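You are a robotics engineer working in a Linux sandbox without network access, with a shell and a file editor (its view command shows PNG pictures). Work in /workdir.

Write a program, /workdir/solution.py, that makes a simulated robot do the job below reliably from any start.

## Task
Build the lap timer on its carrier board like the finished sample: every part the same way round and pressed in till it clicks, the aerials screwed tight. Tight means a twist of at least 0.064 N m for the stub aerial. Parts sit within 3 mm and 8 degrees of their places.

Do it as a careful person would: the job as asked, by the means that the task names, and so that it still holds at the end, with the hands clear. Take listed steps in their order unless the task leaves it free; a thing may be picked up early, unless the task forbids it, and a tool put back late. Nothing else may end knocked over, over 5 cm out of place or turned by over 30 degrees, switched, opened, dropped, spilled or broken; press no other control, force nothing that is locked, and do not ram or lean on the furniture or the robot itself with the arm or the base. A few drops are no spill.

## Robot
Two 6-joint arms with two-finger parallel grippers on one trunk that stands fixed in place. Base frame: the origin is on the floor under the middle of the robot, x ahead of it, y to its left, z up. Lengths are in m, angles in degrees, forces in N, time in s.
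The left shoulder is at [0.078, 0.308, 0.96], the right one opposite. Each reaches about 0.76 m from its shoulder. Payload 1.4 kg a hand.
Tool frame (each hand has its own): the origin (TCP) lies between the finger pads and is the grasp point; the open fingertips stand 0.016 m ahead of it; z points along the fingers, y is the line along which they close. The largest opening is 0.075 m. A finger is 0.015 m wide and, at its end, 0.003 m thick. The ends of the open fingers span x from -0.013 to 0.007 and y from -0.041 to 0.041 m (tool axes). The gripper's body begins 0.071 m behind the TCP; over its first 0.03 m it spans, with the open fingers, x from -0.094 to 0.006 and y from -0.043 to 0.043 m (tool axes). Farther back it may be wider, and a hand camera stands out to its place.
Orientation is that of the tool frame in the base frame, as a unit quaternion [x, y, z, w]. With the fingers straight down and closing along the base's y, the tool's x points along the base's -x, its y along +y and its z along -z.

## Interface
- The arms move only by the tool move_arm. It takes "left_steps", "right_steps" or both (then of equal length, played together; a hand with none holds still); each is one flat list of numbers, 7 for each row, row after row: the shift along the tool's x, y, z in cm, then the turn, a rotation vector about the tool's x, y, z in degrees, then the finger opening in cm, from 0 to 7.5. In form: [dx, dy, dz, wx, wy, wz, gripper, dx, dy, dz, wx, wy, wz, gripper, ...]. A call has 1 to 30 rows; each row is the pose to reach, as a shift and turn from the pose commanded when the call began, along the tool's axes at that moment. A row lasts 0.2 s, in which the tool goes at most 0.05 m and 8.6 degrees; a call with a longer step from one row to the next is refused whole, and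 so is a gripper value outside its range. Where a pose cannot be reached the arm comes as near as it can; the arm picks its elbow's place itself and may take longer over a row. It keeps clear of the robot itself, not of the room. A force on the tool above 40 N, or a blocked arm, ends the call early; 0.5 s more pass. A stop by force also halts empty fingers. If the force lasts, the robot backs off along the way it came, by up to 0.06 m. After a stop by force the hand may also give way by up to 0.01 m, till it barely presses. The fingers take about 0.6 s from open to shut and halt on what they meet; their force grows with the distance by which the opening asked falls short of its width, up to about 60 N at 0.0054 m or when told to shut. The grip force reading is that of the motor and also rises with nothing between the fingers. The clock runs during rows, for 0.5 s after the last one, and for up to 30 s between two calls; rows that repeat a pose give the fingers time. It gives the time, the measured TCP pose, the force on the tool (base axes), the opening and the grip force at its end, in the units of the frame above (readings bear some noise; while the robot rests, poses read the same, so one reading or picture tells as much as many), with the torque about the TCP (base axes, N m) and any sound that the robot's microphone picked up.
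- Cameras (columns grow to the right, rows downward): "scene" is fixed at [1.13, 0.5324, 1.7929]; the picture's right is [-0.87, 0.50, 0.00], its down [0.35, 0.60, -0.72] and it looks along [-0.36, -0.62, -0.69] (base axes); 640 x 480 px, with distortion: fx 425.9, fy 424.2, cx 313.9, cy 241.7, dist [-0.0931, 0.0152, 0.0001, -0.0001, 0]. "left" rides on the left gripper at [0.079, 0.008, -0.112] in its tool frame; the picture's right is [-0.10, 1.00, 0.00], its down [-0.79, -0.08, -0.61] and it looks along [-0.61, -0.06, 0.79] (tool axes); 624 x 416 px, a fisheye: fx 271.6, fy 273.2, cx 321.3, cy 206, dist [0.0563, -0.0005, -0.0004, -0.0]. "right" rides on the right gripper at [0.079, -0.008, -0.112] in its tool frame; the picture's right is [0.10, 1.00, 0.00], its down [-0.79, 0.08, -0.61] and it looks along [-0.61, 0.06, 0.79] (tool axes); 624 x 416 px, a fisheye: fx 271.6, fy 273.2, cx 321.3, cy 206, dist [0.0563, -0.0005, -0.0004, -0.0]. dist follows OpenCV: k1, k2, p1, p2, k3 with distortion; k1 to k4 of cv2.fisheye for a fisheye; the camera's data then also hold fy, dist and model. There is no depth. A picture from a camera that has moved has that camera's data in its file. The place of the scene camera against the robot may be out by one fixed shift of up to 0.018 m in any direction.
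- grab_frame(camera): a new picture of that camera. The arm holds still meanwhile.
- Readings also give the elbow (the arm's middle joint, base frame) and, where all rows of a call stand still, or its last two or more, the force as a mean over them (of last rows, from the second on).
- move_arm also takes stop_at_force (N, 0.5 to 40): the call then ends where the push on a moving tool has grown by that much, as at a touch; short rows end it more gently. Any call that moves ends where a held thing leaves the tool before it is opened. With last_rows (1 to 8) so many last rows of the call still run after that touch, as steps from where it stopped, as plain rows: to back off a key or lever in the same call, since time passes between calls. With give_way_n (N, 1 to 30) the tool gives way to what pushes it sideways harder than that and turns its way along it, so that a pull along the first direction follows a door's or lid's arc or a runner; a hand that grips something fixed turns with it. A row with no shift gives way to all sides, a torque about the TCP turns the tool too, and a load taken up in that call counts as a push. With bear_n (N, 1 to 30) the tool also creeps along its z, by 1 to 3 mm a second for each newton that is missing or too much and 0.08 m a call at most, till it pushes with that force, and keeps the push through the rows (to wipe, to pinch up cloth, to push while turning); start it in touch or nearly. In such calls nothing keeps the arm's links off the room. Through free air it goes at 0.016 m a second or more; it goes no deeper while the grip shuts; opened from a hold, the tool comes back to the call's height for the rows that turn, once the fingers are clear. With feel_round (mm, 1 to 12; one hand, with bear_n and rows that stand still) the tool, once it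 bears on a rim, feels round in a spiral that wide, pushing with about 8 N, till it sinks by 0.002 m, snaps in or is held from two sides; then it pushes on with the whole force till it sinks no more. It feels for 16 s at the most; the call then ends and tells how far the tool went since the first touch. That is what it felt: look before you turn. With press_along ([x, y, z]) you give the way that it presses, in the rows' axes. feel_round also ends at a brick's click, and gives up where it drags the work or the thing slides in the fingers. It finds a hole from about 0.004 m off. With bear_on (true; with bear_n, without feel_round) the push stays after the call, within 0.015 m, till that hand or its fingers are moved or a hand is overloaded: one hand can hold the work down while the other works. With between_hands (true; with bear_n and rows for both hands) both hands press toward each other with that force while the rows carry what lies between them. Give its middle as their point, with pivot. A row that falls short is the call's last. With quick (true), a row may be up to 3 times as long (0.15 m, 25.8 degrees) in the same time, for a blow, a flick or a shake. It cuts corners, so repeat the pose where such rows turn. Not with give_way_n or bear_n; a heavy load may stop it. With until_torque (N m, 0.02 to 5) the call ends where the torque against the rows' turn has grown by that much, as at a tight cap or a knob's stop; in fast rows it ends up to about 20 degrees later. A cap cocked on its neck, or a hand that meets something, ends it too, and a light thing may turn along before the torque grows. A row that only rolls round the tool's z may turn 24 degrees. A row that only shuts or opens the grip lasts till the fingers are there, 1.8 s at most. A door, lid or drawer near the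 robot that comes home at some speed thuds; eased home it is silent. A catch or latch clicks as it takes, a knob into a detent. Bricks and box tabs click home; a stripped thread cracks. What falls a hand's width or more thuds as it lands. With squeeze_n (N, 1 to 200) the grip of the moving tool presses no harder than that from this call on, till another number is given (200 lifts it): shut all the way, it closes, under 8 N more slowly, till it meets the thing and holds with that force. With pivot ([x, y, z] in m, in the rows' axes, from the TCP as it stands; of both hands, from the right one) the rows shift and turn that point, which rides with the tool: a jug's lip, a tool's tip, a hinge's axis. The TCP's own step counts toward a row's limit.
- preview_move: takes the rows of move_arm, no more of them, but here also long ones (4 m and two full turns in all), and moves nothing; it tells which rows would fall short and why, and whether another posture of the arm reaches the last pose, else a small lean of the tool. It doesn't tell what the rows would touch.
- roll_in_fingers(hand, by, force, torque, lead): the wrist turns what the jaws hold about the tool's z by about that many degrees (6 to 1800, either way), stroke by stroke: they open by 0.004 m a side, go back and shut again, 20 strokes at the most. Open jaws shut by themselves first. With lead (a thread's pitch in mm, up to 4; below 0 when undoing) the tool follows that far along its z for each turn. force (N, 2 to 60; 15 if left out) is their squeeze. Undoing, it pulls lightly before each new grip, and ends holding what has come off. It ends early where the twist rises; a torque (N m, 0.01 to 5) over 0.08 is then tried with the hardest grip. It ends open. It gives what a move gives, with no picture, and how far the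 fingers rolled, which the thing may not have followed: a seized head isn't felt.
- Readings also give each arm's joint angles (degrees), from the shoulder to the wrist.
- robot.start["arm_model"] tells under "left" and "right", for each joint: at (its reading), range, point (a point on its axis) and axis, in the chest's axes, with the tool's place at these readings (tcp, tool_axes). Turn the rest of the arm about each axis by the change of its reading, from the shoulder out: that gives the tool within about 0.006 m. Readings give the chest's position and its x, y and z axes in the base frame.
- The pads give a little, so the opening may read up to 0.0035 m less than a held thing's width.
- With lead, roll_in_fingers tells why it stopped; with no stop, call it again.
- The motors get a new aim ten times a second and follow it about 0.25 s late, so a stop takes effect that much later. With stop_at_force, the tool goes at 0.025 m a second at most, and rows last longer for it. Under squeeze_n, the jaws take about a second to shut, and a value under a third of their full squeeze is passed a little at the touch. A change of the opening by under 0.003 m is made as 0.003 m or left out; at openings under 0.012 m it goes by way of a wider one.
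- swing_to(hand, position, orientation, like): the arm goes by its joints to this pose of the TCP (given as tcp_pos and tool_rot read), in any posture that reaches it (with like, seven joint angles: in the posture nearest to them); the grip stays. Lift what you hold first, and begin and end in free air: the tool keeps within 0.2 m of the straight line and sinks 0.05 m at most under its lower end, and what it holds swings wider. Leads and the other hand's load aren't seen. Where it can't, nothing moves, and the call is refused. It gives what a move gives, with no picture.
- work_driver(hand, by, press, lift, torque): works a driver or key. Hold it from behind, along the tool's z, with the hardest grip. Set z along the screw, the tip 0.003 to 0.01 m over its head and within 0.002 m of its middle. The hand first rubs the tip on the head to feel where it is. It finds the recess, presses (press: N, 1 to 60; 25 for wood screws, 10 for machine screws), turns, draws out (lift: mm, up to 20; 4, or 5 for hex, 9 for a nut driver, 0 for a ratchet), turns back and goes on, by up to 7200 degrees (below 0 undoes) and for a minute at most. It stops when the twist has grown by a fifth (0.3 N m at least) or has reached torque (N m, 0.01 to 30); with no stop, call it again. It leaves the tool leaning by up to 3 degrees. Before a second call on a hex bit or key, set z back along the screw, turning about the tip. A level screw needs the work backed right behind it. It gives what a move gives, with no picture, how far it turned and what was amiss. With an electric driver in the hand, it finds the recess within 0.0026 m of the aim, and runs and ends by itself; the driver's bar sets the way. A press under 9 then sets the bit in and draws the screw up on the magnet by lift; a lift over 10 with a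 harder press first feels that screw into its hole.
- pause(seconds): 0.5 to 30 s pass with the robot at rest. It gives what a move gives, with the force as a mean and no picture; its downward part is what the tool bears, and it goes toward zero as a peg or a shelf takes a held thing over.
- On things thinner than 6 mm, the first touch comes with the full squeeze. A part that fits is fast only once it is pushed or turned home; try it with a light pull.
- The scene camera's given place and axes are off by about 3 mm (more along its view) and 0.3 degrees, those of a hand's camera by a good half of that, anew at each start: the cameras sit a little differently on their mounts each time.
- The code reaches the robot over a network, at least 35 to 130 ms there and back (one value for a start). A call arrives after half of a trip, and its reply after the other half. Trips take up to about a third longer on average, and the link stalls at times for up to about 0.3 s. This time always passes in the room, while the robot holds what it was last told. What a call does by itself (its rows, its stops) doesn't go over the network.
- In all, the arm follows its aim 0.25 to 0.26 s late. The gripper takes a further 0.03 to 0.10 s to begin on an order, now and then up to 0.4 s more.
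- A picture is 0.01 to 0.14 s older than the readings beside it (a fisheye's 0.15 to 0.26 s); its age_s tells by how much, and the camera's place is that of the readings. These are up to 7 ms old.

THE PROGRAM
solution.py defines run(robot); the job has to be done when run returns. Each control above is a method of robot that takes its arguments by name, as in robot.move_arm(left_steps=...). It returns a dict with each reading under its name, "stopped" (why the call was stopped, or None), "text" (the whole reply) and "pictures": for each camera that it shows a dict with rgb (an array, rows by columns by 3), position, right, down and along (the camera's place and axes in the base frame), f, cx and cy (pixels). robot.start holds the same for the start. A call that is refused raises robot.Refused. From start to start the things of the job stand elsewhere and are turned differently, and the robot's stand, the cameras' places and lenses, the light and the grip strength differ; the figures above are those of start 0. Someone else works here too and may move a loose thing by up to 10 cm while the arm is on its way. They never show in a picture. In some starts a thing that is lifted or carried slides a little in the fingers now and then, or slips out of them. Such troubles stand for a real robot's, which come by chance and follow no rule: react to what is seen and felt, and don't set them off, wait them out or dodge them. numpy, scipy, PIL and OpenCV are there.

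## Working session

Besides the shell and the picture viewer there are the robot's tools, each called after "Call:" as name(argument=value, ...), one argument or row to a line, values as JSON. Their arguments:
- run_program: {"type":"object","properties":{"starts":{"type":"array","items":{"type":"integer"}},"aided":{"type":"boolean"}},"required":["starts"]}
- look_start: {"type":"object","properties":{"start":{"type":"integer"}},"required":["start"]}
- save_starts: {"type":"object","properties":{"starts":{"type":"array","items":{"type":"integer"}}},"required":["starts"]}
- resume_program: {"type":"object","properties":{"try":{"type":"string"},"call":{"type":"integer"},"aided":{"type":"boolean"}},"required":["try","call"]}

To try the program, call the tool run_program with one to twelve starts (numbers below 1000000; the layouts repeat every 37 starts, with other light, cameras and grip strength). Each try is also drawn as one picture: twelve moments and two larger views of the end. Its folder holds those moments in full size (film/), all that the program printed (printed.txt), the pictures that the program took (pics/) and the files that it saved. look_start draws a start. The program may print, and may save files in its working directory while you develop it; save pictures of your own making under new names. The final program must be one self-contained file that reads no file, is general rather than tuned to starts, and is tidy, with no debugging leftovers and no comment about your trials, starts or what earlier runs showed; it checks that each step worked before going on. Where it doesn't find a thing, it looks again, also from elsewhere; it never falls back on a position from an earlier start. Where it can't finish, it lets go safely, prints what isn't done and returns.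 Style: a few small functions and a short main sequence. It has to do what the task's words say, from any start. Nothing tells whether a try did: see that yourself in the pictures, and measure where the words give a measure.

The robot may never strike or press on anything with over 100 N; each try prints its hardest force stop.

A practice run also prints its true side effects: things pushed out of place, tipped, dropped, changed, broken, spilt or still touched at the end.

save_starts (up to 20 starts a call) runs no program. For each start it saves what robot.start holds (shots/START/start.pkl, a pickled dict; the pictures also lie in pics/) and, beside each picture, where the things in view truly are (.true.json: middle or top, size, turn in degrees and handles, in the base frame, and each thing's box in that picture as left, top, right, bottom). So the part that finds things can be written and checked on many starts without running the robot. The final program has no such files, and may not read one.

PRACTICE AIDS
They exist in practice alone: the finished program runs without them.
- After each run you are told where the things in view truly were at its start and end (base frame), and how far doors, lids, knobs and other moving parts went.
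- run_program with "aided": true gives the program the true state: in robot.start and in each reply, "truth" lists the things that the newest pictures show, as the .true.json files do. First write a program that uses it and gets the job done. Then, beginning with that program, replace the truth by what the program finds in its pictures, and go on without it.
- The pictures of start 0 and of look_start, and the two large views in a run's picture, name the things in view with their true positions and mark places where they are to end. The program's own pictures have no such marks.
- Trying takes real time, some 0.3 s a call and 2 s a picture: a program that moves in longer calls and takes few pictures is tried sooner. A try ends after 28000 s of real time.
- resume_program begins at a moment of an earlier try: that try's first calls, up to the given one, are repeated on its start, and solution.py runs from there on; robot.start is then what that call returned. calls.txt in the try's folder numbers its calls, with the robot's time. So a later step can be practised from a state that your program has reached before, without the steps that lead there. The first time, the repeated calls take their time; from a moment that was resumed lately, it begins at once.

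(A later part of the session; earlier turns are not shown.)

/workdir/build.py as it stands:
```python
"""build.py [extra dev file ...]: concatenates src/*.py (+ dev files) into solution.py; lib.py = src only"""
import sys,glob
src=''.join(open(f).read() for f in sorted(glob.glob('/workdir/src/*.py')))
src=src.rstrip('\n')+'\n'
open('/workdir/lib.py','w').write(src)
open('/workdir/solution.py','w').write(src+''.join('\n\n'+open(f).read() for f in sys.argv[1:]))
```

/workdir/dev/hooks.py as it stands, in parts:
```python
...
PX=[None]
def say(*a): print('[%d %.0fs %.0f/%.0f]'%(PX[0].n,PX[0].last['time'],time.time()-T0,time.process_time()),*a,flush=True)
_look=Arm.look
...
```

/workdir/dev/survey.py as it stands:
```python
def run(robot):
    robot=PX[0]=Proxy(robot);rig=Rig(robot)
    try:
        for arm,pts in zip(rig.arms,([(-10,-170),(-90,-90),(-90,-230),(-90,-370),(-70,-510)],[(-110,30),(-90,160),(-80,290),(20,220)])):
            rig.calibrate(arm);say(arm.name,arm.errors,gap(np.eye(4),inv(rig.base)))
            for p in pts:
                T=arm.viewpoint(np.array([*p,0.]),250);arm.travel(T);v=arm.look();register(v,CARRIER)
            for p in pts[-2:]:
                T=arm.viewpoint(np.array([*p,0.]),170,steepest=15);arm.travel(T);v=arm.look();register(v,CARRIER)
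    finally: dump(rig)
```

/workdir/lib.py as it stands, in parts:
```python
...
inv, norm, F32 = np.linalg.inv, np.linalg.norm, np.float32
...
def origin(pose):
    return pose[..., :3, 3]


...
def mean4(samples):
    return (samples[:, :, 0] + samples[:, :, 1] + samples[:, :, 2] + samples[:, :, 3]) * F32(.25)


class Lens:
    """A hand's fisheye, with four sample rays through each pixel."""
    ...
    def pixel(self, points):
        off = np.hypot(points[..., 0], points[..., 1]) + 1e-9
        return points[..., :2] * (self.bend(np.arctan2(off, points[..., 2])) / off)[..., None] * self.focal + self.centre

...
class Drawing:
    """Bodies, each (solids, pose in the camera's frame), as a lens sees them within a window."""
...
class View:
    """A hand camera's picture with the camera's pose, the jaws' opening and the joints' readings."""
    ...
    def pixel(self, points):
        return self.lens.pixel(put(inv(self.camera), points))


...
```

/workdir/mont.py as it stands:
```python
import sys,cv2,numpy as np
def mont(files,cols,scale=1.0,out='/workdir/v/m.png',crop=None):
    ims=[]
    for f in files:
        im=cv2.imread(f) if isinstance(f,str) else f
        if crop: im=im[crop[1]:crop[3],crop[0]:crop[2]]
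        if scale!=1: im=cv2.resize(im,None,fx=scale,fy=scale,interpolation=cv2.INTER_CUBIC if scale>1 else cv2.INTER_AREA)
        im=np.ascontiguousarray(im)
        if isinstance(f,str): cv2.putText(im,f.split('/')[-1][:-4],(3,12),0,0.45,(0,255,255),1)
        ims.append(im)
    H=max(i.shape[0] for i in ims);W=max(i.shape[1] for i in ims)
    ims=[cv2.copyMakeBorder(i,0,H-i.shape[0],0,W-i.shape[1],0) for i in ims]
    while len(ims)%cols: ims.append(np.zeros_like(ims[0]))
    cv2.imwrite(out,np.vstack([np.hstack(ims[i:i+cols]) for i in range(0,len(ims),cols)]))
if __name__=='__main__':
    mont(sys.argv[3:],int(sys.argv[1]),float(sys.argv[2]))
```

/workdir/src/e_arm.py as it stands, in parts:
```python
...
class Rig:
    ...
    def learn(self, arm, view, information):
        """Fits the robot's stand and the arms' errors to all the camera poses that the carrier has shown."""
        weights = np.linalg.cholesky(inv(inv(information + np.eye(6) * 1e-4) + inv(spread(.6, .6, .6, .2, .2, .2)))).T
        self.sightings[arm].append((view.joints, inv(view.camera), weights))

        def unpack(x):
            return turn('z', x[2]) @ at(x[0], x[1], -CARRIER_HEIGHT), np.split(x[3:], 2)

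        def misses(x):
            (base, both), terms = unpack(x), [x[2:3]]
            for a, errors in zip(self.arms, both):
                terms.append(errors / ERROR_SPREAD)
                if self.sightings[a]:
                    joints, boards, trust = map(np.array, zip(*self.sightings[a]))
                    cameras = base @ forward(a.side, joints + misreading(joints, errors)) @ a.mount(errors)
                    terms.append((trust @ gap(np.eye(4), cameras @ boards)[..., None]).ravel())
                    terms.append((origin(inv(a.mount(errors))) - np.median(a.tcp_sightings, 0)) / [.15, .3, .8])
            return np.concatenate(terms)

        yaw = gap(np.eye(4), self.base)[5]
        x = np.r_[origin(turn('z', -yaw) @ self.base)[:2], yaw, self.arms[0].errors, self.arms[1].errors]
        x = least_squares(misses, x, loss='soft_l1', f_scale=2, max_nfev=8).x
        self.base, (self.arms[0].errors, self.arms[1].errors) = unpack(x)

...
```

Call:
run_program(
  starts=[1,2,5,14,21,34],
  aided=true,
)

```text
start 1: the program ran to its end; ended at 66 s after 48 calls; force stops 0; side effects: none; picture: runs/021_start1/film.png
truly, at the start (base frame, m): video receiver module middle [0.341, -0.212, 0.768], turned 67.0 degrees; video receiver module middle [0.335, -0.372, 0.768], turned 178.0 degrees; video receiver module middle [0.397, -0.014, 0.768], turned -16.0 degrees; video receiver module middle [0.339, -0.061, 0.768], turned -163.0 degrees; green processor module middle [0.569, -0.153, 0.768], turned -119.0 degrees; purple logger module middle [0.372, -0.115, 0.767], turned 3.0 degrees; blue display module middle [0.347, -0.318, 0.769], turned -20.0 degrees; red power module middle [0.403, -0.52, 0.768], turned -88.0 degrees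; round buzzer middle [0.424, -0.473, 0.769], turned 167.0 degrees; yellow fuse middle [0.516, -0.161, 0.766], turned 84.0 degrees; round cell middle [0.45, 0.236, 0.781], turned -17.0 degrees; round cell middle [0.37, 0.106, 0.769], turned 55.0 degrees; stub aerial middle [0.455, 0.307, 0.776], turned -117.0 degrees; stub aerial middle [0.336, 0.254, 0.766], turned -58.0 degrees; stub aerial middle [0.382, 0.038, 0.766], turned 104.0 degrees; stub aerial middle [0.382, -0.068, 0.766], turned -38.0 degrees
truly, at the end (base frame, m): video receiver module middle [0.341, -0.212, 0.768], turned 67.0 degrees; video receiver module middle [0.335, -0.372, 0.768], turned 178.0 degrees; video receiver module middle [0.397, -0.014, 0.768], turned -16.0 degrees; video receiver module middle [0.339, -0.061, 0.768], turned -163.0 degrees; green processor module middle [0.569, -0.153, 0.768], turned -119.0 degrees; purple logger module middle [0.372, -0.115, 0.767], turned 3.0 degrees; blue display module middle [0.347, -0.318, 0.769], turned -20.0 degrees; red power module middle [0.403, -0.52, 0.768], turned -88.0 degrees; round buzzer middle [0.424, -0.473, 0.769], turned 167.0 degrees; yellow fuse middle [0.516, -0.161, 0.766], turned 84.0 degrees; round cell middle [0.45, 0.236, 0.781], turned -17.0 degrees; round cell middle [0.37, 0.106, 0.769], turned 55.0 degrees; stub aerial middle [0.455, 0.307, 0.776], turned -117.0 degrees; stub aerial middle [0.382, 0.038, 0.766], turned 104.0 degrees; stub aerial middle [0.382, -0.068, 0.766], turned -38.0 degrees; cell holder middle [0.474, 0.244, 0.771], turned -89.0 degrees
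truly, parts that move: bench scale tare button slides from 0 (shut) to 2 (open) mm: -0 at the start, -0 to -0 on the way, -0 at the end
[3 5s 8/2] register [-16.28  -7.66  -2.    -1.34   0.06   0.94]
[5 8s 12/3] register [-1.   -6.79 -3.04 -1.4   0.88  0.2 ]
[7 11s 17/3] register [ 1.9   0.82  1.98 -0.26  0.45 -0.05]
[9 14s 21/4] register [ 0.02 -0.96  2.14 -0.19  0.39 -0.21]
[11 17s 26/5] register [ 1.44  0.31  0.42 -0.14  0.04  0.07]
[11 17s 26/5] right [-0.16  1.49 -1.84 -0.36 -0.82  0.3   0.41 -0.11  1.17 -0.08  0.05  0.02 -0.27 -0.07 -0.68] [503.83   3.98 767.6    0.     0.     0.04]
[13 20s 30/5] register [ 1.99 -0.78  0.61 -0.23  0.14  0.3 ]
[15 22s 33/6] register [ 0.83 -1.24  1.22 -0.27  0.02  0.04]
[17 24s 37/6] register [ 1.62 -1.55  5.83 -0.37  0.57  0.55]
[19 26s 40/6] register [ 5.47 -3.24 -0.66 -0.7   0.09  0.52]
[21 28s 44/6] register None
[23 30s 47/6] register None
[25 32s 51/6] register None
[28 39s 58/7] register [ 6.57 -3.05  1.08 -1.    1.17 -0.53]
[30 42s 62/8] register [ 0.51 -1.26 -2.59  0.15  0.52 -0.03]
[32 46s 68/9] register [-1.01  0.73  0.74  0.05 -0.41  0.1 ]
[34 49s 73/10] register [ 0.72 -1.55  1.21 -0.13 -0.36 -0.18]
[36 52s 79/11] register [-1.21  0.01 -0.05 -0.08  0.01 -0.07]
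[36 52s 79/11] left [-0.58  1.07 -0.92 -0.69  0.36  0.44  2.42 -0.82 -2.24  0.07  0.02 -0.02 -0.33 -0.09 -0.41] [505.04   1.99 767.6    0.     0.    -0.09]
[38 55s 83/12] register [ 0.86 -2.2   0.19  0.03  0.38  0.12]
[40 57s 87/12] register [ 0.55  0.25  2.11 -0.39  0.18 -0.24]
[42 59s 91/12] register [-2.05  2.75  2.55 -0.36 -0.19 -0.22]
[44 61s 95/13] register [-1.99  2.77  0.85  0.02 -0.13 -0.29]
[46 63s 99/13] register [-2.2   2.28  2.71 -0.06 -0.54 -0.35]
[48 66s 104/14] register [-1.56  2.4   1.3  -0.13 -0.07 -0.3 ]

start 2: the program ran to its end; ended at 61 s after 48 calls; force stops 0; side effects: none; picture: runs/021_start2/film.png
truly, at the start (base frame, m): video receiver module middle [0.507, -0.205, 0.768], turned 145.0 degrees; video receiver module middle [0.288, -0.39, 0.768], turned -102.0 degrees; video receiver module middle [0.292, -0.294, 0.768], turned 169.0 degrees; video receiver module middle [0.341, -0.064, 0.768], turned 101.0 degrees; green processor module middle [0.367, -0.479, 0.774], turned -89.0 degrees; purple logger module middle [0.376, -0.332, 0.773], turned -115.0 degrees; blue display module middle [0.352, -0.256, 0.773], turned 35.0 degrees; red power module middle [0.293, -0.466, 0.768], turned 99.0 degrees; round buzzer middle [0.311, -0.537, 0.769], turned -158.0 degrees; yellow fuse middle [0.351, -0.523, 0.766], turned -32.0 degrees; round cell middle [0.435, 0.185, 0.781], turned -90.0 degrees; round cell middle [0.399, 0.264, 0.779], turned 168.0 degrees; stub aerial middle [0.326, 0.087, 0.772], turned -166.0 degrees; stub aerial middle [0.432, 0.124, 0.776], turned -140.0 degrees; stub aerial middle [0.297, 0.153, 0.766], turned 91.0 degrees; stub aerial middle [0.468, 0.229, 0.776], turned -109.0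 degrees
truly, at the end (base frame, m): video receiver module middle [0.507, -0.205, 0.768], turned 145.0 degrees; video receiver module middle [0.288, -0.39, 0.768], turned -102.0 degrees; video receiver module middle [0.292, -0.294, 0.768], turned 169.0 degrees; video receiver module middle [0.341, -0.064, 0.768], turned 101.0 degrees; green processor module middle [0.367, -0.479, 0.774], turned -89.0 degrees; purple logger module middle [0.376, -0.332, 0.773], turned -115.0 degrees; blue display module middle [0.352, -0.256, 0.773], turned 35.0 degrees; red power module middle [0.293, -0.466, 0.768], turned 99.0 degrees; round buzzer middle [0.311, -0.537, 0.769], turned -158.0 degrees; yellow fuse middle [0.351, -0.523, 0.766], turned -32.0 degrees; round cell middle [0.435, 0.185, 0.781], turned -90.0 degrees; round cell middle [0.399, 0.264, 0.779], turned 168.0 degrees; stub aerial middle [0.326, 0.087, 0.772], turned -166.0 degrees; stub aerial middle [0.432, 0.124, 0.776], turned -140.0 degrees; stub aerial middle [0.468, 0.229, 0.776], turned -109.0 degrees; green key cap middle [0.338, 0.005, 0.765], turned -114.0 degrees
[3 5s 7/2] register [ -3.7  -10.35  -9.25   0.28  -0.12   0.5 ]
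[5 7s 12/2] register [ 0.53 -5.93 -1.99 -0.91 -0.06 -0.48]
[7 11s 17/3] register [ 0.04  2.63  1.73 -0.19  0.71 -0.08]
[9 13s 21/4] register [-1.1  -1.86  0.33 -0.07  0.55 -0.14]
[11 16s 26/4] register [ 1.68 -1.3  -0.18 -0.49 -0.63  0.58]
[11 16s 26/5] right [-0.31  0.76 -0.57  0.43 -0.29 -0.02  0.52  0.1  -0.77 -0.04  0.05  0.01 -0.22  0.11  0.16] [445.85 -47.03 767.6    0.     0.     0.08]
[13 19s 30/5] register [ 1.84 -1.14  1.21 -0.58  0.29  0.44]
[15 21s 33/5] register [ 1.04 -1.08  1.56 -0.37  0.06  0.18]
[17 23s 36/6] register [ 1.98 -0.91  3.8  -0.48  0.65  0.64]
[19 24s 40/6] register [ 6.2  -4.83 -0.93 -1.11  0.71  0.88]
[21 26s 43/6] register None
[23 28s 46/6] register None
[25 30s 50/6] register None
[28 36s 59/7] register [-16.43  -8.37   1.84  -4.3    3.17   1.14]
[30 39s 64/8] register [-16.87  -2.94  -0.55  -0.54   2.98   2.14]
[32 43s 69/9] register [-2.84 -6.32 -4.06 -2.22  0.19  0.48]
[34 46s 74/10] register [ 0.13 -0.42  0.85 -0.03 -0.25 -0.19]
[36 48s 79/10] register [-2.09  0.47 -0.08 -0.04  0.13  0.12]
[36 48s 79/10] left [ 2.31  0.94 -1.66 -3.5   2.61  1.02 -0.01  1.17  0.62 -0.05  0.04  0.04 -0.04 -0.05 -0.38] [456.79 -63.98 767.6    0.     0.    -2.17]
[38 51s 83/11] register [ 1.82 -1.16 -0.01  0.06  0.28  0.08]
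[40 52s 86/11] register [-4.43 -3.28  4.26 -1.    0.98  0.12]
[42 54s 90/12] register [-2.24  2.18  3.9  -0.19 -0.11 -0.06]
[44 56s 93/12] register [-0.31  2.69  1.02  0.07 -0.11 -0.36]
[46 58s 96/12] register [-3.5   2.03  3.96 -0.13 -0.29 -0.1 ]
[48 60s 100/13] register [-1.66  1.87  1.35 -0.1  -0.04 -0.24]

start 5: the program ran to its end; ended at 59 s after 48 calls; force stops 0; side effects: none; picture: runs/021_start5/film.png
truly, at the start (base frame, m): video receiver module middle [0.52, -0.007, 0.768], turned 108.0 degrees; video receiver module middle [0.358, -0.154, 0.771], turned 79.0 degrees; video receiver module middle [0.35, -0.202, 0.77], turned -173.0 degrees; video receiver module middle [0.377, -0.053, 0.774], turned 23.0 degrees; green processor module middle [0.457, -0.136, 0.774], turned -94.0 degrees; purple logger module middle [0.354, -0.279, 0.77], turned 121.0 degrees; blue display module middle [0.412, -0.325, 0.767], turned -44.0 degrees; red power module middle [0.392, 0.124, 0.768], turned -20.0 degrees; round buzzer middle [0.393, 0.047, 0.769], turned -40.0 degrees; yellow fuse middle [0.417, -0.27, 0.772], turned 81.0 degrees; round cell middle [0.386, 0.469, 0.779], turned 139.0 degrees; round cell middle [0.492, 0.468, 0.779], turned -173.0 degrees; stub aerial middle [0.328, 0.379, 0.767], turned 6.0 degrees; stub aerial middle [0.365, 0.291, 0.766], turned -103.0 degrees; stub aerial middle [0.433, 0.281, 0.771], turned 52.0 degrees; stub aerial middle [0.507, 0.361, 0.776], turned -9.0 degrees
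truly, at the end (base frame, m): video receiver module middle [0.52, -0.007, 0.768], turned 108.0 degrees; video receiver module middle [0.358, -0.154, 0.771], turned 79.0 degrees; video receiver module middle [0.35, -0.202, 0.77], turned -173.0 degrees; video receiver module middle [0.377, -0.053, 0.774], turned 23.0 degrees; green processor module middle [0.457, -0.136, 0.774], turned -94.0 degrees; purple logger module middle [0.354, -0.279, 0.77], turned 121.0 degrees; blue display module middle [0.357, -0.378, 0.767], turned -44.0 degrees; red power module middle [0.392, 0.124, 0.768], turned -20.0 degrees; yellow fuse middle [0.417, -0.27, 0.772], turned 81.0 degrees; round cell middle [0.386, 0.469, 0.779], turned 139.0 degrees; round cell middle [0.492, 0.468, 0.779], turned -173.0 degrees; stub aerial middle [0.365, 0.291, 0.766], turned -103.0 degrees; stub aerial middle [0.433, 0.281, 0.771], turned 52.0 degrees; stub aerial middle [0.507, 0.361, 0.776], turned -9.0 degrees; menu knob middle [0.497, 0.301, 0.778], turned 155.0 degrees; bench scale tare button middle [0.616, 0.366, 0.779], slid to -0.0 (shut 0.0, open 0.002)
truly, parts that move: bench scale tare button slides from 0 (shut) to 2 (open) mm: -0 at the start, -0 to -0 on the way, -0 at the end
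[3 5s 6/2] register [-10.15  -9.76  -7.64   0.62  -0.73   0.43]
[5 7s 11/2] register [ 1.51 -2.43 -6.45 -0.18  0.42 -0.13]
[7 10s 15/3] register [-5.5  -3.84 -1.02 -0.95  0.38  0.73]
[9 13s 19/4] register [ 0.05 -0.12  1.86 -0.1   0.2  -0.19]
[11 16s 23/5] register [ 1.42  0.04  0.18 -0.13 -0.09 -0.05]
[11 16s 23/5] right [-0.09  0.95 -0.89  0.7   0.36  0.61 -1.06 -0.23  2.77 -0.05  0.02  0.02 -0.02 -0.01  0.09] [497.39 153.07 767.6    0.     0.     0.02]
[13 18s 27/5] register [ 3.74 -1.08  0.14 -0.39 -0.31  0.06]
[15 20s 30/5] register [ 1.   -1.54  0.41 -0.03 -0.38  0.05]
[17 22s 34/6] register [12.24 -1.62  1.21 -0.7  -2.16  0.17]
[19 24s 36/6] register [ 5.48  0.34  3.31 -0.5   0.08  0.69]
[21 25s 39/6] register None
[23 27s 43/6] register [ 7.83  2.41  2.37 -0.33 -0.25  0.43]
[25 29s 46/6] register None
[28 34s 54/7] register [ -0.24 -11.36  -3.87  -4.    -0.54   0.18]
[30 37s 58/8] register [ -5.99 -14.34  -3.1   -2.22   0.95   0.58]
[32 41s 62/8] register [ 0.58 -8.44 -5.04 -2.44 -0.51 -0.46]
[34 44s 67/9] register [ 0.43 -1.17  0.47 -0.06  0.12 -0.13]
[36 46s 71/10] register [-0.35 -0.78  0.49 -0.32 -0.2  -0.01]
[36 46s 71/10] left [ 0.78  0.33 -0.94 -3.01 -0.88 -0.95 -1.8  -1.73 -2.13 -0.04 -0.07  0.02 -0.12 -0.03 -0.33] [511.12 139.34 767.6    0.     0.    -1.5 ]
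[38 49s 76/11] register [ 1.63 -0.97  2.11 -0.43  0.33  0.3 ]
[40 51s 79/11] register [ 1.25  3.06  4.25  0.17 -0.61 -0.11]
[42 53s 83/12] register [-3.23  2.99  2.9   0.33 -0.37 -0.25]
[44 55s 87/12] register [-1.57  1.92  2.77  0.39 -0.46 -0.34]
[46 57s 90/12] register [-7.18 -1.87  2.26 -0.04 -0.14 -0.93]
[48 59s 94/13] register [-3.08  2.02  0.27  0.29  0.13 -0.36]

start 14: the program ran to its end; ended at 62 s after 48 calls; force stops 0; side effects: none; picture: runs/021_start14/film.png
truly, at the start (base frame, m): video receiver module middle [0.487, -0.195, 0.768], turned -165.0 degrees; video receiver module middle [0.709, -0.101, 0.768], turned 142.0 degrees; video receiver module middle [0.534, 0.058, 0.768], turned 101.0 degrees; video receiver module middle [0.496, 0.108, 0.768], turned 56.0 degrees; green processor module middle [0.484, -0.057, 0.768], turned -175.0 degrees; purple logger module middle [0.56, -0.266, 0.773], turned 50.0 degrees; blue display module middle [0.487, -0.293, 0.767], turned -86.0 degrees; red power module middle [0.655, -0.17, 0.768], turned -67.0 degrees; round buzzer middle [0.51, -0.421, 0.769], turned -25.0 degrees; yellow fuse middle [0.543, -0.49, 0.766], turned -159.0 degrees; round cell middle [0.551, 0.23, 0.779], turned -170.0 degrees; round cell middle [0.584, 0.362, 0.779], turned -91.0 degrees; stub aerial middle [0.669, 0.296, 0.776], turned -33.0 degrees; stub aerial middle [0.529, 0.188, 0.766], turned -103.0 degrees; stub aerial middle [0.546, 0.12, 0.766], turned 103.0 degrees; stub aerial middle [0.536, -0.028, 0.766], turned -132.0 degrees
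truly, at the end (base frame, m): video receiver module middle [0.487, -0.195, 0.768], turned -165.0 degrees; video receiver module middle [0.709, -0.101, 0.768], turned 142.0 degrees; video receiver module middle [0.496, 0.108, 0.768], turned 56.0 degrees; green processor module middle [0.484, -0.057, 0.768], turned -175.0 degrees; purple logger module middle [0.56, -0.266, 0.773], turned 50.0 degrees; blue display module middle [0.487, -0.293, 0.767], turned -86.0 degrees; red power module middle [0.655, -0.17, 0.768], turned -67.0 degrees; round buzzer middle [0.51, -0.421, 0.769], turned -25.0 degrees; yellow fuse middle [0.543, -0.49, 0.766], turned -159.0 degrees; round cell middle [0.551, 0.23, 0.779], turned -170.0 degrees; round cell middle [0.584, 0.362, 0.779], turned -91.0 degrees; stub aerial middle [0.669, 0.296, 0.776], turned -33.0 degrees; stub aerial middle [0.529, 0.188, 0.766], turned -103.0 degrees; stub aerial middle [0.546, 0.12, 0.766], turned 103.0 degrees; red key cap middle [0.496, 0.366, 0.765], turned 143.0 degrees; green key cap middle [0.639, 0.171, 0.765], turned -159.0 degrees
[3 5s 7/2] register [-20.91  -4.88   2.94   1.28  -0.12   3.52]
[5 8s 11/2] register [-5.54  0.13  0.41 -0.62  1.58  3.58]
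[7 11s 16/3] register [-6.49  3.33  6.34  1.54  0.83  1.6 ]
[9 14s 20/4] register [ 0.65  0.1   0.52  0.08  0.19 -0.  ]
[11 16s 24/4] register [ 0.91 -0.42  0.36 -0.01 -0.08  0.11]
[11 16s 24/4] right [-0.56 -0.03  0.73  0.74 -2.37  2.21 -0.19  0.55  2.66 -0.07  0.01  0.01  0.15  0.06  0.22] [638.97  56.31 767.6    0.     0.     0.14]
[13 19s 28/5] register [ 2.34 -1.02  0.19 -0.19 -0.01  0.15]
[15 21s 31/5] register [ 1.42  0.74 -1.33 -0.31 -0.09  0.08]
[17 23s 35/5] register [ 3.17 -2.55 -1.32 -0.38 -0.35  0.28]
[19 25s 38/5] register [ 5.09 -2.01 -1.81 -0.45 -0.27  0.5 ]
[21 26s 41/5] register None
[23 28s 45/6] register [10.07  0.94 -2.53 -0.82 -0.78  0.09]
[25 31s 48/6] register None
[28 37s 56/6] register [-4.5  -9.36 -9.5  -2.32  1.11 -2.97]
[30 40s 60/7] register [-9.42 -5.72 -8.39 -2.47  1.68 -1.07]
[32 44s 65/8] register [ 4.13 -6.22 -4.49 -1.25  0.16 -3.32]
[34 46s 70/9] register [-0.6  -0.76  3.98 -0.64  0.1  -0.17]
[36 49s 75/10] register [-1.14 -0.87  0.62 -0.16  0.2   0.1 ]
[36 49s 75/10] left [ 0.62  0.65 -0.97 -1.61 -1.57  2.26 -1.49 -1.08  1.88  0.03 -0.13 -0.06 -0.16 -0.09 -0.79] [651.31  34.54 767.6    0.     0.    -1.52]
[38 52s 78/10] register [ 1.43 -2.32 -0.45 -0.04  0.16  0.12]
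[40 54s 82/11] register [ 0.18  0.44 -0.64 -0.16  0.12  0.03]
[42 56s 87/11] register [-0.12  3.27  2.34  0.44 -0.44 -0.4 ]
[44 58s 91/11] register [-0.6   0.94  0.77 -0.13 -0.02 -0.27]
[46 59s 94/12] register [-1.95  3.14  1.29  0.14  0.04 -0.16]
[48 62s 99/12] register [-0.7   1.3   1.27 -0.08 -0.08 -0.29]

start 21: the program ran to its end; ended at 64 s after 48 calls; force stops 0; side effects: none; picture: runs/021_start21/film.png
truly, at the start (base frame, m): video receiver module middle [0.58, -0.154, 0.768], turned -146.0 degrees; video receiver module middle [0.388, -0.325, 0.768], turned -173.0 degrees; video receiver module middle [0.439, -0.105, 0.768], turned 49.0 degrees; video receiver module middle [0.421, -0.036, 0.768], turned 48.0 degrees; green processor module middle [0.425, -0.217, 0.774], turned -112.0 degrees; purple logger module middle [0.42, -0.411, 0.773], turned -48.0 degrees; blue display module middle [0.513, -0.347, 0.773], turned -91.0 degrees; red power module middle [0.473, -0.4, 0.774], turned -86.0 degrees; round buzzer middle [0.491, -0.231, 0.775], turned -61.0 degrees; yellow fuse middle [0.429, -0.485, 0.766], turned 84.0 degrees; round cell middle [0.545, 0.303, 0.78], turned 77.0 degrees; round cell middle [0.409, 0.056, 0.769], turned -57.0 degrees; stub aerial middle [0.468, 0.176, 0.776], turned -89.0 degrees; stub aerial middle [0.505, 0.267, 0.777], turned -144.0 degrees; stub aerial middle [0.44, 0.189, 0.776], turned -67.0 degrees; stub aerial middle [0.418, 0.247, 0.776], turned -51.0 degrees
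truly, at the end (base frame, m): video receiver module middle [0.58, -0.154, 0.768], turned -146.0 degrees; video receiver module middle [0.388, -0.325, 0.768], turned -173.0 degrees; video receiver module middle [0.439, -0.105, 0.768], turned 49.0 degrees; green processor module middle [0.425, -0.217, 0.774], turned -112.0 degrees; purple logger module middle [0.42, -0.411, 0.773], turned -48.0 degrees; blue display module middle [0.513, -0.347, 0.773], turned -91.0 degrees; red power module middle [0.473, -0.4, 0.774], turned -86.0 degrees; round buzzer middle [0.491, -0.231, 0.775], turned -61.0 degrees; yellow fuse middle [0.429, -0.485, 0.766], turned 84.0 degrees; round cell middle [0.545, 0.303, 0.78], turned 77.0 degrees; round cell middle [0.409, 0.056, 0.769], turned -57.0 degrees; stub aerial middle [0.468, 0.176, 0.776], turned -89.0 degrees; stub aerial middle [0.505, 0.267, 0.777], turned -144.0 degrees; stub aerial middle [0.44, 0.189, 0.776], turned -67.0 degrees; stub aerial middle [0.418, 0.247, 0.776], turned -51.0 degrees; green key cap middle [0.545, 0.186, 0.775], turned 64.0 degrees
[3 5s 8/2] register [-34.65  -7.88  -4.96   4.08   0.51   0.93]
[5 8s 13/2] register [-10.3   -2.81 -13.69   0.54   1.07   0.41]
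[7 12s 18/3] register [-10.13   5.91   3.46   1.34   1.68   0.4 ]
[9 14s 22/4] register [-2.8   2.4   7.34  0.29  0.64  0.42]
[11 17s 27/4] register [ 0.77  1.91 -0.29 -0.44  0.17 -0.1 ]
[11 17s 27/4] right [-1.04  1.93 -2.08  4.14 -1.16 -1.04 -1.28 -0.06  1.72 -0.03 -0.22 -0.08  0.24 -0.18  0.19] [540.38   1.41 767.6    0.     0.     0.25]
[13 20s 31/5] register [ 2.17  2.41 -0.17 -0.02  0.14  0.18]
[15 22s 35/5] register [ 0.81 -0.01 -1.   -0.01 -0.26 -0.15]
[17 24s 39/5] register [ 2.85  2.93  3.38 -0.14  0.15  0.32]
[19 26s 42/6] register [ 9.44  2.87 -1.53 -0.49 -0.17  0.37]
[21 28s 45/6] register None
[23 30s 49/6] register None
[25 32s 53/6] register None
[28 38s 60/7] register [-4.19 -5.13 -4.55 -0.99  0.5   0.37]
[30 41s 64/7] register [-4.45 -1.78 -1.85 -0.59  0.7   0.98]
[32 45s 70/8] register [ 0.12 -0.53  0.11  0.15 -0.16  0.  ]
[34 48s 75/10] register [ 0.56 -0.53  3.4  -0.23  0.08  0.01]
[36 51s 80/10] register [-0.93 -1.07  0.55 -0.09  0.06 -0.03]
[36 51s 80/10] left [ 1.09  1.04 -1.35 -0.35  0.37 -0.17  1.39  0.29  0.02 -0.01  0.07  0.03 -0.25 -0.05 -0.95] [547.37  -9.43 767.6    0.     0.    -1.01]
[38 53s 84/11] register [ 0.34 -2.01  0.58 -0.14  0.22  0.18]
[40 55s 88/11] register [ 1.61 -1.6   1.51 -0.25 -0.19 -0.53]
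[42 58s 92/11] register [-1.58  2.26  0.94  0.17 -0.17 -0.21]
[44 59s 95/12] register [-1.12  0.4  -0.2   0.09 -0.02 -0.22]
[46 61s 99/12] register [-7.91 -1.36  3.7   0.16  0.09 -0.98]
[48 64s 104/13] register [-0.93  1.11 -0.31  0.03  0.   -0.19]

start 34: the program ran to its end; ended at 62 s after 48 calls; force stops 0; side effects: none; picture: runs/021_start34/film.png
truly, at the start (base frame, m): video receiver module middle [0.505, -0.231, 0.774], turned -45.0 degrees; video receiver module middle [0.46, -0.157, 0.768], turned -153.0 degrees; video receiver module middle [0.459, -0.502, 0.768], turned -59.0 degrees; video receiver module middle [0.494, -0.329, 0.774], turned -93.0 degrees; green processor module middle [0.585, -0.222, 0.774], turned 161.0 degrees; purple logger module middle [0.466, -0.108, 0.767], turned -74.0 degrees; blue display module middle [0.563, -0.397, 0.773], turned -91.0 degrees; red power module middle [0.515, -0.512, 0.768], turned 104.0 degrees; round buzzer middle [0.497, -0.287, 0.775], turned -146.0 degrees; yellow fuse middle [0.456, -0.347, 0.771], turned -140.0 degrees; round cell middle [0.585, 0.185, 0.781], turned -90.0 degrees; round cell middle [0.517, 0.237, 0.78], turned -52.0 degrees; stub aerial middle [0.584, 0.241, 0.776], turned -56.0 degrees; stub aerial middle [0.663, 0.163, 0.776], turned -34.0 degrees; stub aerial middle [0.574, 0.119, 0.776], turned -81.0 degrees; stub aerial middle [0.477, -0.049, 0.766], turned 75.0 degrees
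truly, at the end (base frame, m): video receiver module middle [0.505, -0.231, 0.774], turned -45.0 degrees; video receiver module middle [0.46, -0.157, 0.768], turned -153.0 degrees; video receiver module middle [0.459, -0.502, 0.768], turned -59.0 degrees; video receiver module middle [0.494, -0.329, 0.774], turned -93.0 degrees; green processor module middle [0.585, -0.222, 0.774], turned 161.0 degrees; purple logger module middle [0.466, -0.108, 0.767], turned -74.0 degrees; blue display module middle [0.563, -0.397, 0.773], turned -91.0 degrees; red power module middle [0.515, -0.512, 0.768], turned 104.0 degrees; round buzzer middle [0.497, -0.287, 0.775], turned -146.0 degrees; yellow fuse middle [0.456, -0.347, 0.771], turned -140.0 degrees; round cell middle [0.585, 0.185, 0.781], turned -90.0 degrees; round cell middle [0.517, 0.237, 0.78], turned -52.0 degrees; stub aerial middle [0.584, 0.241, 0.776], turned -56.0 degrees; stub aerial middle [0.663, 0.163, 0.776], turned -34.0 degrees; stub aerial middle [0.574, 0.119, 0.776], turned -81.0 degrees; stub aerial middle [0.477, -0.049, 0.766], turned 75.0 degrees
[3 6s 8/2] register [-15.44  -3.81  -5.34   0.    -1.87  -0.55]
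[5 9s 12/2] register [ 1.94 -3.39 -1.77  0.16 -0.51  0.27]
[7 12s 17/3] register [-0.44 -1.01  0.71 -0.4   0.12  0.23]
[9 15s 22/4] register [ 0.31  0.15  1.97 -0.02  0.41  0.05]
[11 18s 26/4] register [ 1.49 -0.19  0.6  -0.06 -0.02 -0.13]
[11 18s 27/5] right [ 0.19  0.66 -1.    0.25  2.    0.97  0.74 -0.17 -1.37  0.03  0.07  0.02 -0.03 -0.05 -0.13] [600.35 -52.83 767.6    0.     0.    -0.05]
[13 20s 30/5] register [ 1.8  -4.02  2.98 -0.1   0.34  0.05]
[15 22s 33/5] register [ 0.67 -1.32  0.2  -0.15 -0.07  0.06]
[17 24s 36/6] register [ 1.41 -0.8   3.59 -0.08  0.26  0.41]
[19 26s 39/6] register [ 6.42 -2.25 -1.   -0.66 -0.03  0.38]
[21 28s 43/6] register None
[23 30s 46/6] register None
[25 32s 50/6] register None
[28 39s 59/7] register [-8.09 -1.26  1.33 -4.69  1.83 -1.46]
[30 42s 65/7] register [-6.52 -8.39 -3.65 -0.74  1.43  0.33]
[32 45s 70/8] register [ 3.2  -6.36 -2.63 -1.68 -0.18 -1.43]
[34 48s 75/9] register [-0.76  0.02  1.21 -0.05 -0.16 -0.17]
[36 50s 80/10] register [-0.57  0.24 -0.63  0.18 -0.09 -0.37]
[36 50s 80/10] left [ 1.26  0.13 -0.49 -4.06  0.22  2.08  2.97 -0.16 -0.17  0.01  0.01 -0.04 -0.06 -0.05 -0.89] [606.7  -66.52 767.6    0.     0.    -1.5 ]
[38 53s 83/10] register [ 2.09 -0.7  -0.11  0.21 -0.45  0.12]
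[40 55s 87/11] register [ 0.07 -0.75  0.92 -0.14 -0.09 -0.52]
[42 57s 90/11] register [-1.3  -0.7   3.14 -0.14 -0.6  -0.53]
[44 58s 94/11] register [-1.22  1.69 -1.57  0.12 -0.13 -0.34]
[46 60s 96/12] register None
[48 62s 100/12] register [-1.64  0.46  0.41 -0.21 -0.09 -0.3 ]
```

```bash
cd /workdir; python - <<'E'
import re
s=open('src/e_arm.py').read()
s=s.replace("""        x = least_squares(misses, x, loss='soft_l1', f_scale=2, max_nfev=8).x
""","""        x = least_squares(misses, x, method='lm').x
""")
open('src/e_arm.py','w').write(s)
s=open('dev/hooks.py').read()
s=s.replace("def say(*a): print('[%d %.0fs %.0f/%.0f]'%(PX[0].n,PX[0].last['time'],time.time()-T0,time.process_time()),*a,flush=True)",
"TR=open('trace.txt','w')\ndef say(*a): print('[%d %.0fs %.0f/%.0f]'%(PX[0].n,PX[0].last['time'],time.time()-T0,time.process_time()),*a,flush=True,file=TR)")
open('dev/hooks.py','w').write(s)
E
python build.py dev/hooks.py dev/survey.py
cat > dl.py <<'E'
from lib import *
import pickle,glob,json,common_dev
from mont import mont
np.set_printoptions(precision=2,suppress=True,linewidth=170,legacy='1.25')
_L={}
def lens_of(folder,arm):
    if (folder,arm) not in _L:
        j=json.load(open(f'{folder}/pics/000_{arm}.json'));j['rgb']=np.zeros((416,624,3));_L[folder,arm]=Lens(j)
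    return _L[folder,arm]
def load(run,start='*'):
    f=sorted(glob.glob(f'/workdir/runs/{run:03d}_start{start}'))[0];d=pickle.load(open(f+'/log.pkl','rb'));d['folder']=f;return d
def view(d,i):
    v=d['views'][i];f=d['folder'];fs=sorted(x for x in glob.glob(f+'/pics/*.png') if '/000_' not in x)
    fs.sort(key=lambda x:int(x.split('/')[-1].split('_')[0]))
    return View(cv2.imread(fs[i-len(d['views'])] if i>=0 else fs[i])[:,:,::-1].copy(),lens_of(f,v['arm']),v['camera'],v['mount'],v['opening'],v['joints'])
def ortho(v,x0,x1,y0,y1,z,res,grid=0):
    X,Y=np.meshgrid(np.arange(x1,x0,-res),np.arange(y1,y0,-res),indexing='ij')
    uv=v.pixel(np.stack([X,Y,0*X+z],-1)).astype(F32);im=cv2.remap(v.rgb[:,:,::-1].copy(),uv,None,cv2.INTER_CUBIC)
    if grid:
        for x in np.arange(np.ceil(x0/grid)*grid,x1,grid):
            for y in np.arange(np.ceil(y0/grid)*grid,y1,grid): cv2.circle(im,(int((y1-y)/res),int((x1-x)/res)),2 if x%100==0 and y%100==0 else 1,(255,255,0),-1)
    return im
def close(v,P,half=25,size=150):
    z=np.array(P,float)-origin(v.camera);z/=norm(z);x=np.cross(z,[0,0,1]);x/=norm(x);y=np.cross(z,x);k=np.linspace(-half,half,size)
    uv=v.pixel(P+k[None,:,None]*x+k[:,None,None]*y).astype(F32);return cv2.remap(v.rgb[:,:,::-1].copy(),uv,None,cv2.INTER_CUBIC)
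def drawn(v,bodies,alpha=1):
    w=np.s_[0:416,0:624];D=Drawing(v.lens,[(s,inv(v.camera)@p) for s,p in bodies],w);R=mean4(D.colours[D.face]);a=mean4((D.face>0).astype(F32))[...,None]
    return View(np.clip(R if alpha==1 else v.rgb*(1-a*alpha)+R*a*alpha,0,255).astype(np.uint8),v.lens,v.camera,v.mount,v.opening,v.joints)
E
python - <<'E'
from dl import *
d=load(21,5);print(len(d['views']));mont([view(d,i).rgb[:,:,::-1] for i in (5,7,9,11,18,19,20,21,22)],3,.75)
E
```

```text
23
```

View /workdir/v/m.png

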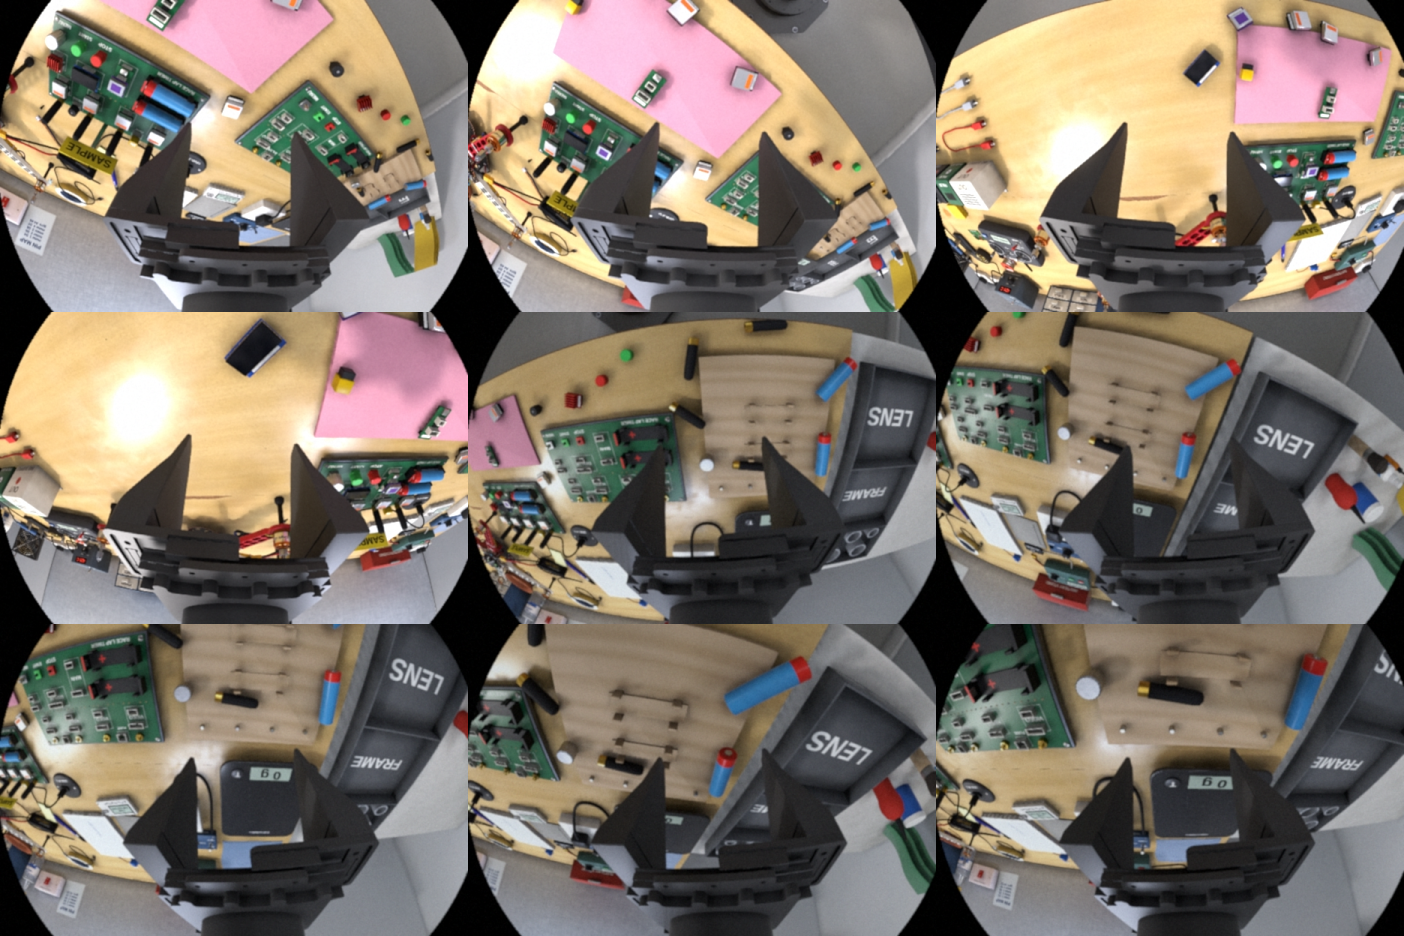

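```bash
cd /workdir; python - <<'E'
from dl import *
d=load(21,5);e=load(21,14)
A=[ortho(view(d,i),-190,110,110,370,2.4,.55,20) for i in (19,20)]+[ortho(view(e,19),-190,110,110,370,2.4,.55,20)]
Bm=[close(view(d,21),(-20,235,5),50,470),close(view(d,22),(40,235,5),70,470),close(view(e,21),(-20,235,5),50,470)]
mont([(255*(a/255)**.8).astype(np.uint8) for a in A+Bm],3)
E
```

```text
(no output)
```

View /workdir/v/m.png

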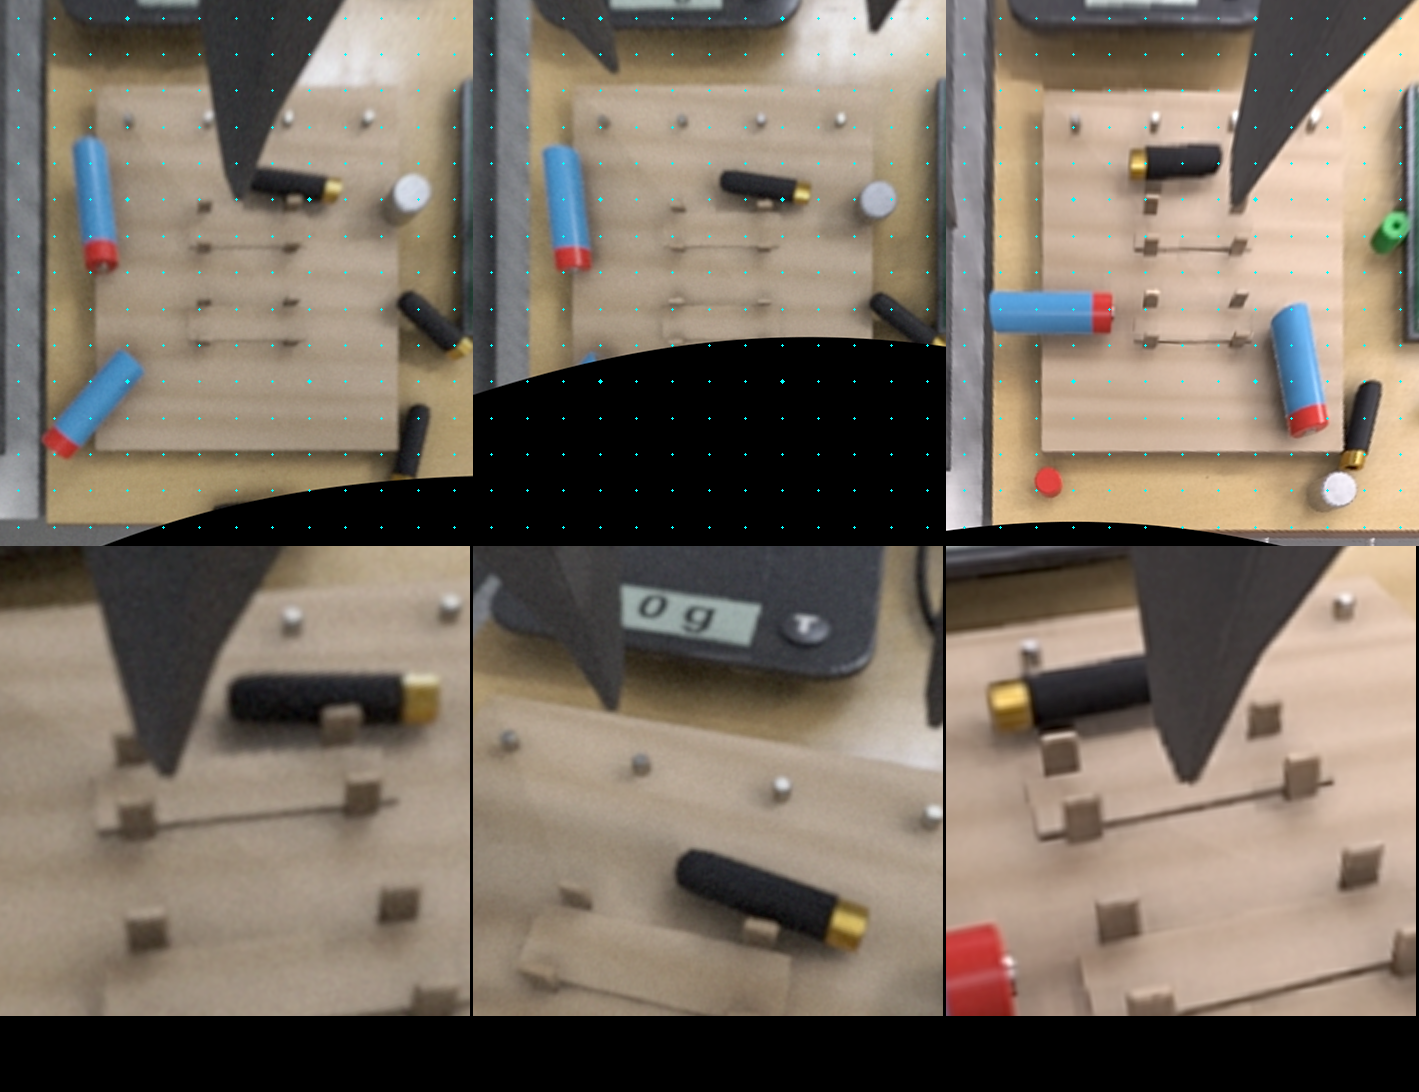

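```bash
cd /workdir; python - <<'E'
from dl import *
d=load(21,5);e=load(21,34)
A=[ortho(view(d,5),-190,200,-480,-100,-1.6,.8,20),ortho(view(e,7),-190,200,-480,-100,-1.6,.8,20),ortho(view(e,9),-190,200,-700,-320,-7.6,.8,20)]
mont(A,3)
E
```

```text
(no output)
```

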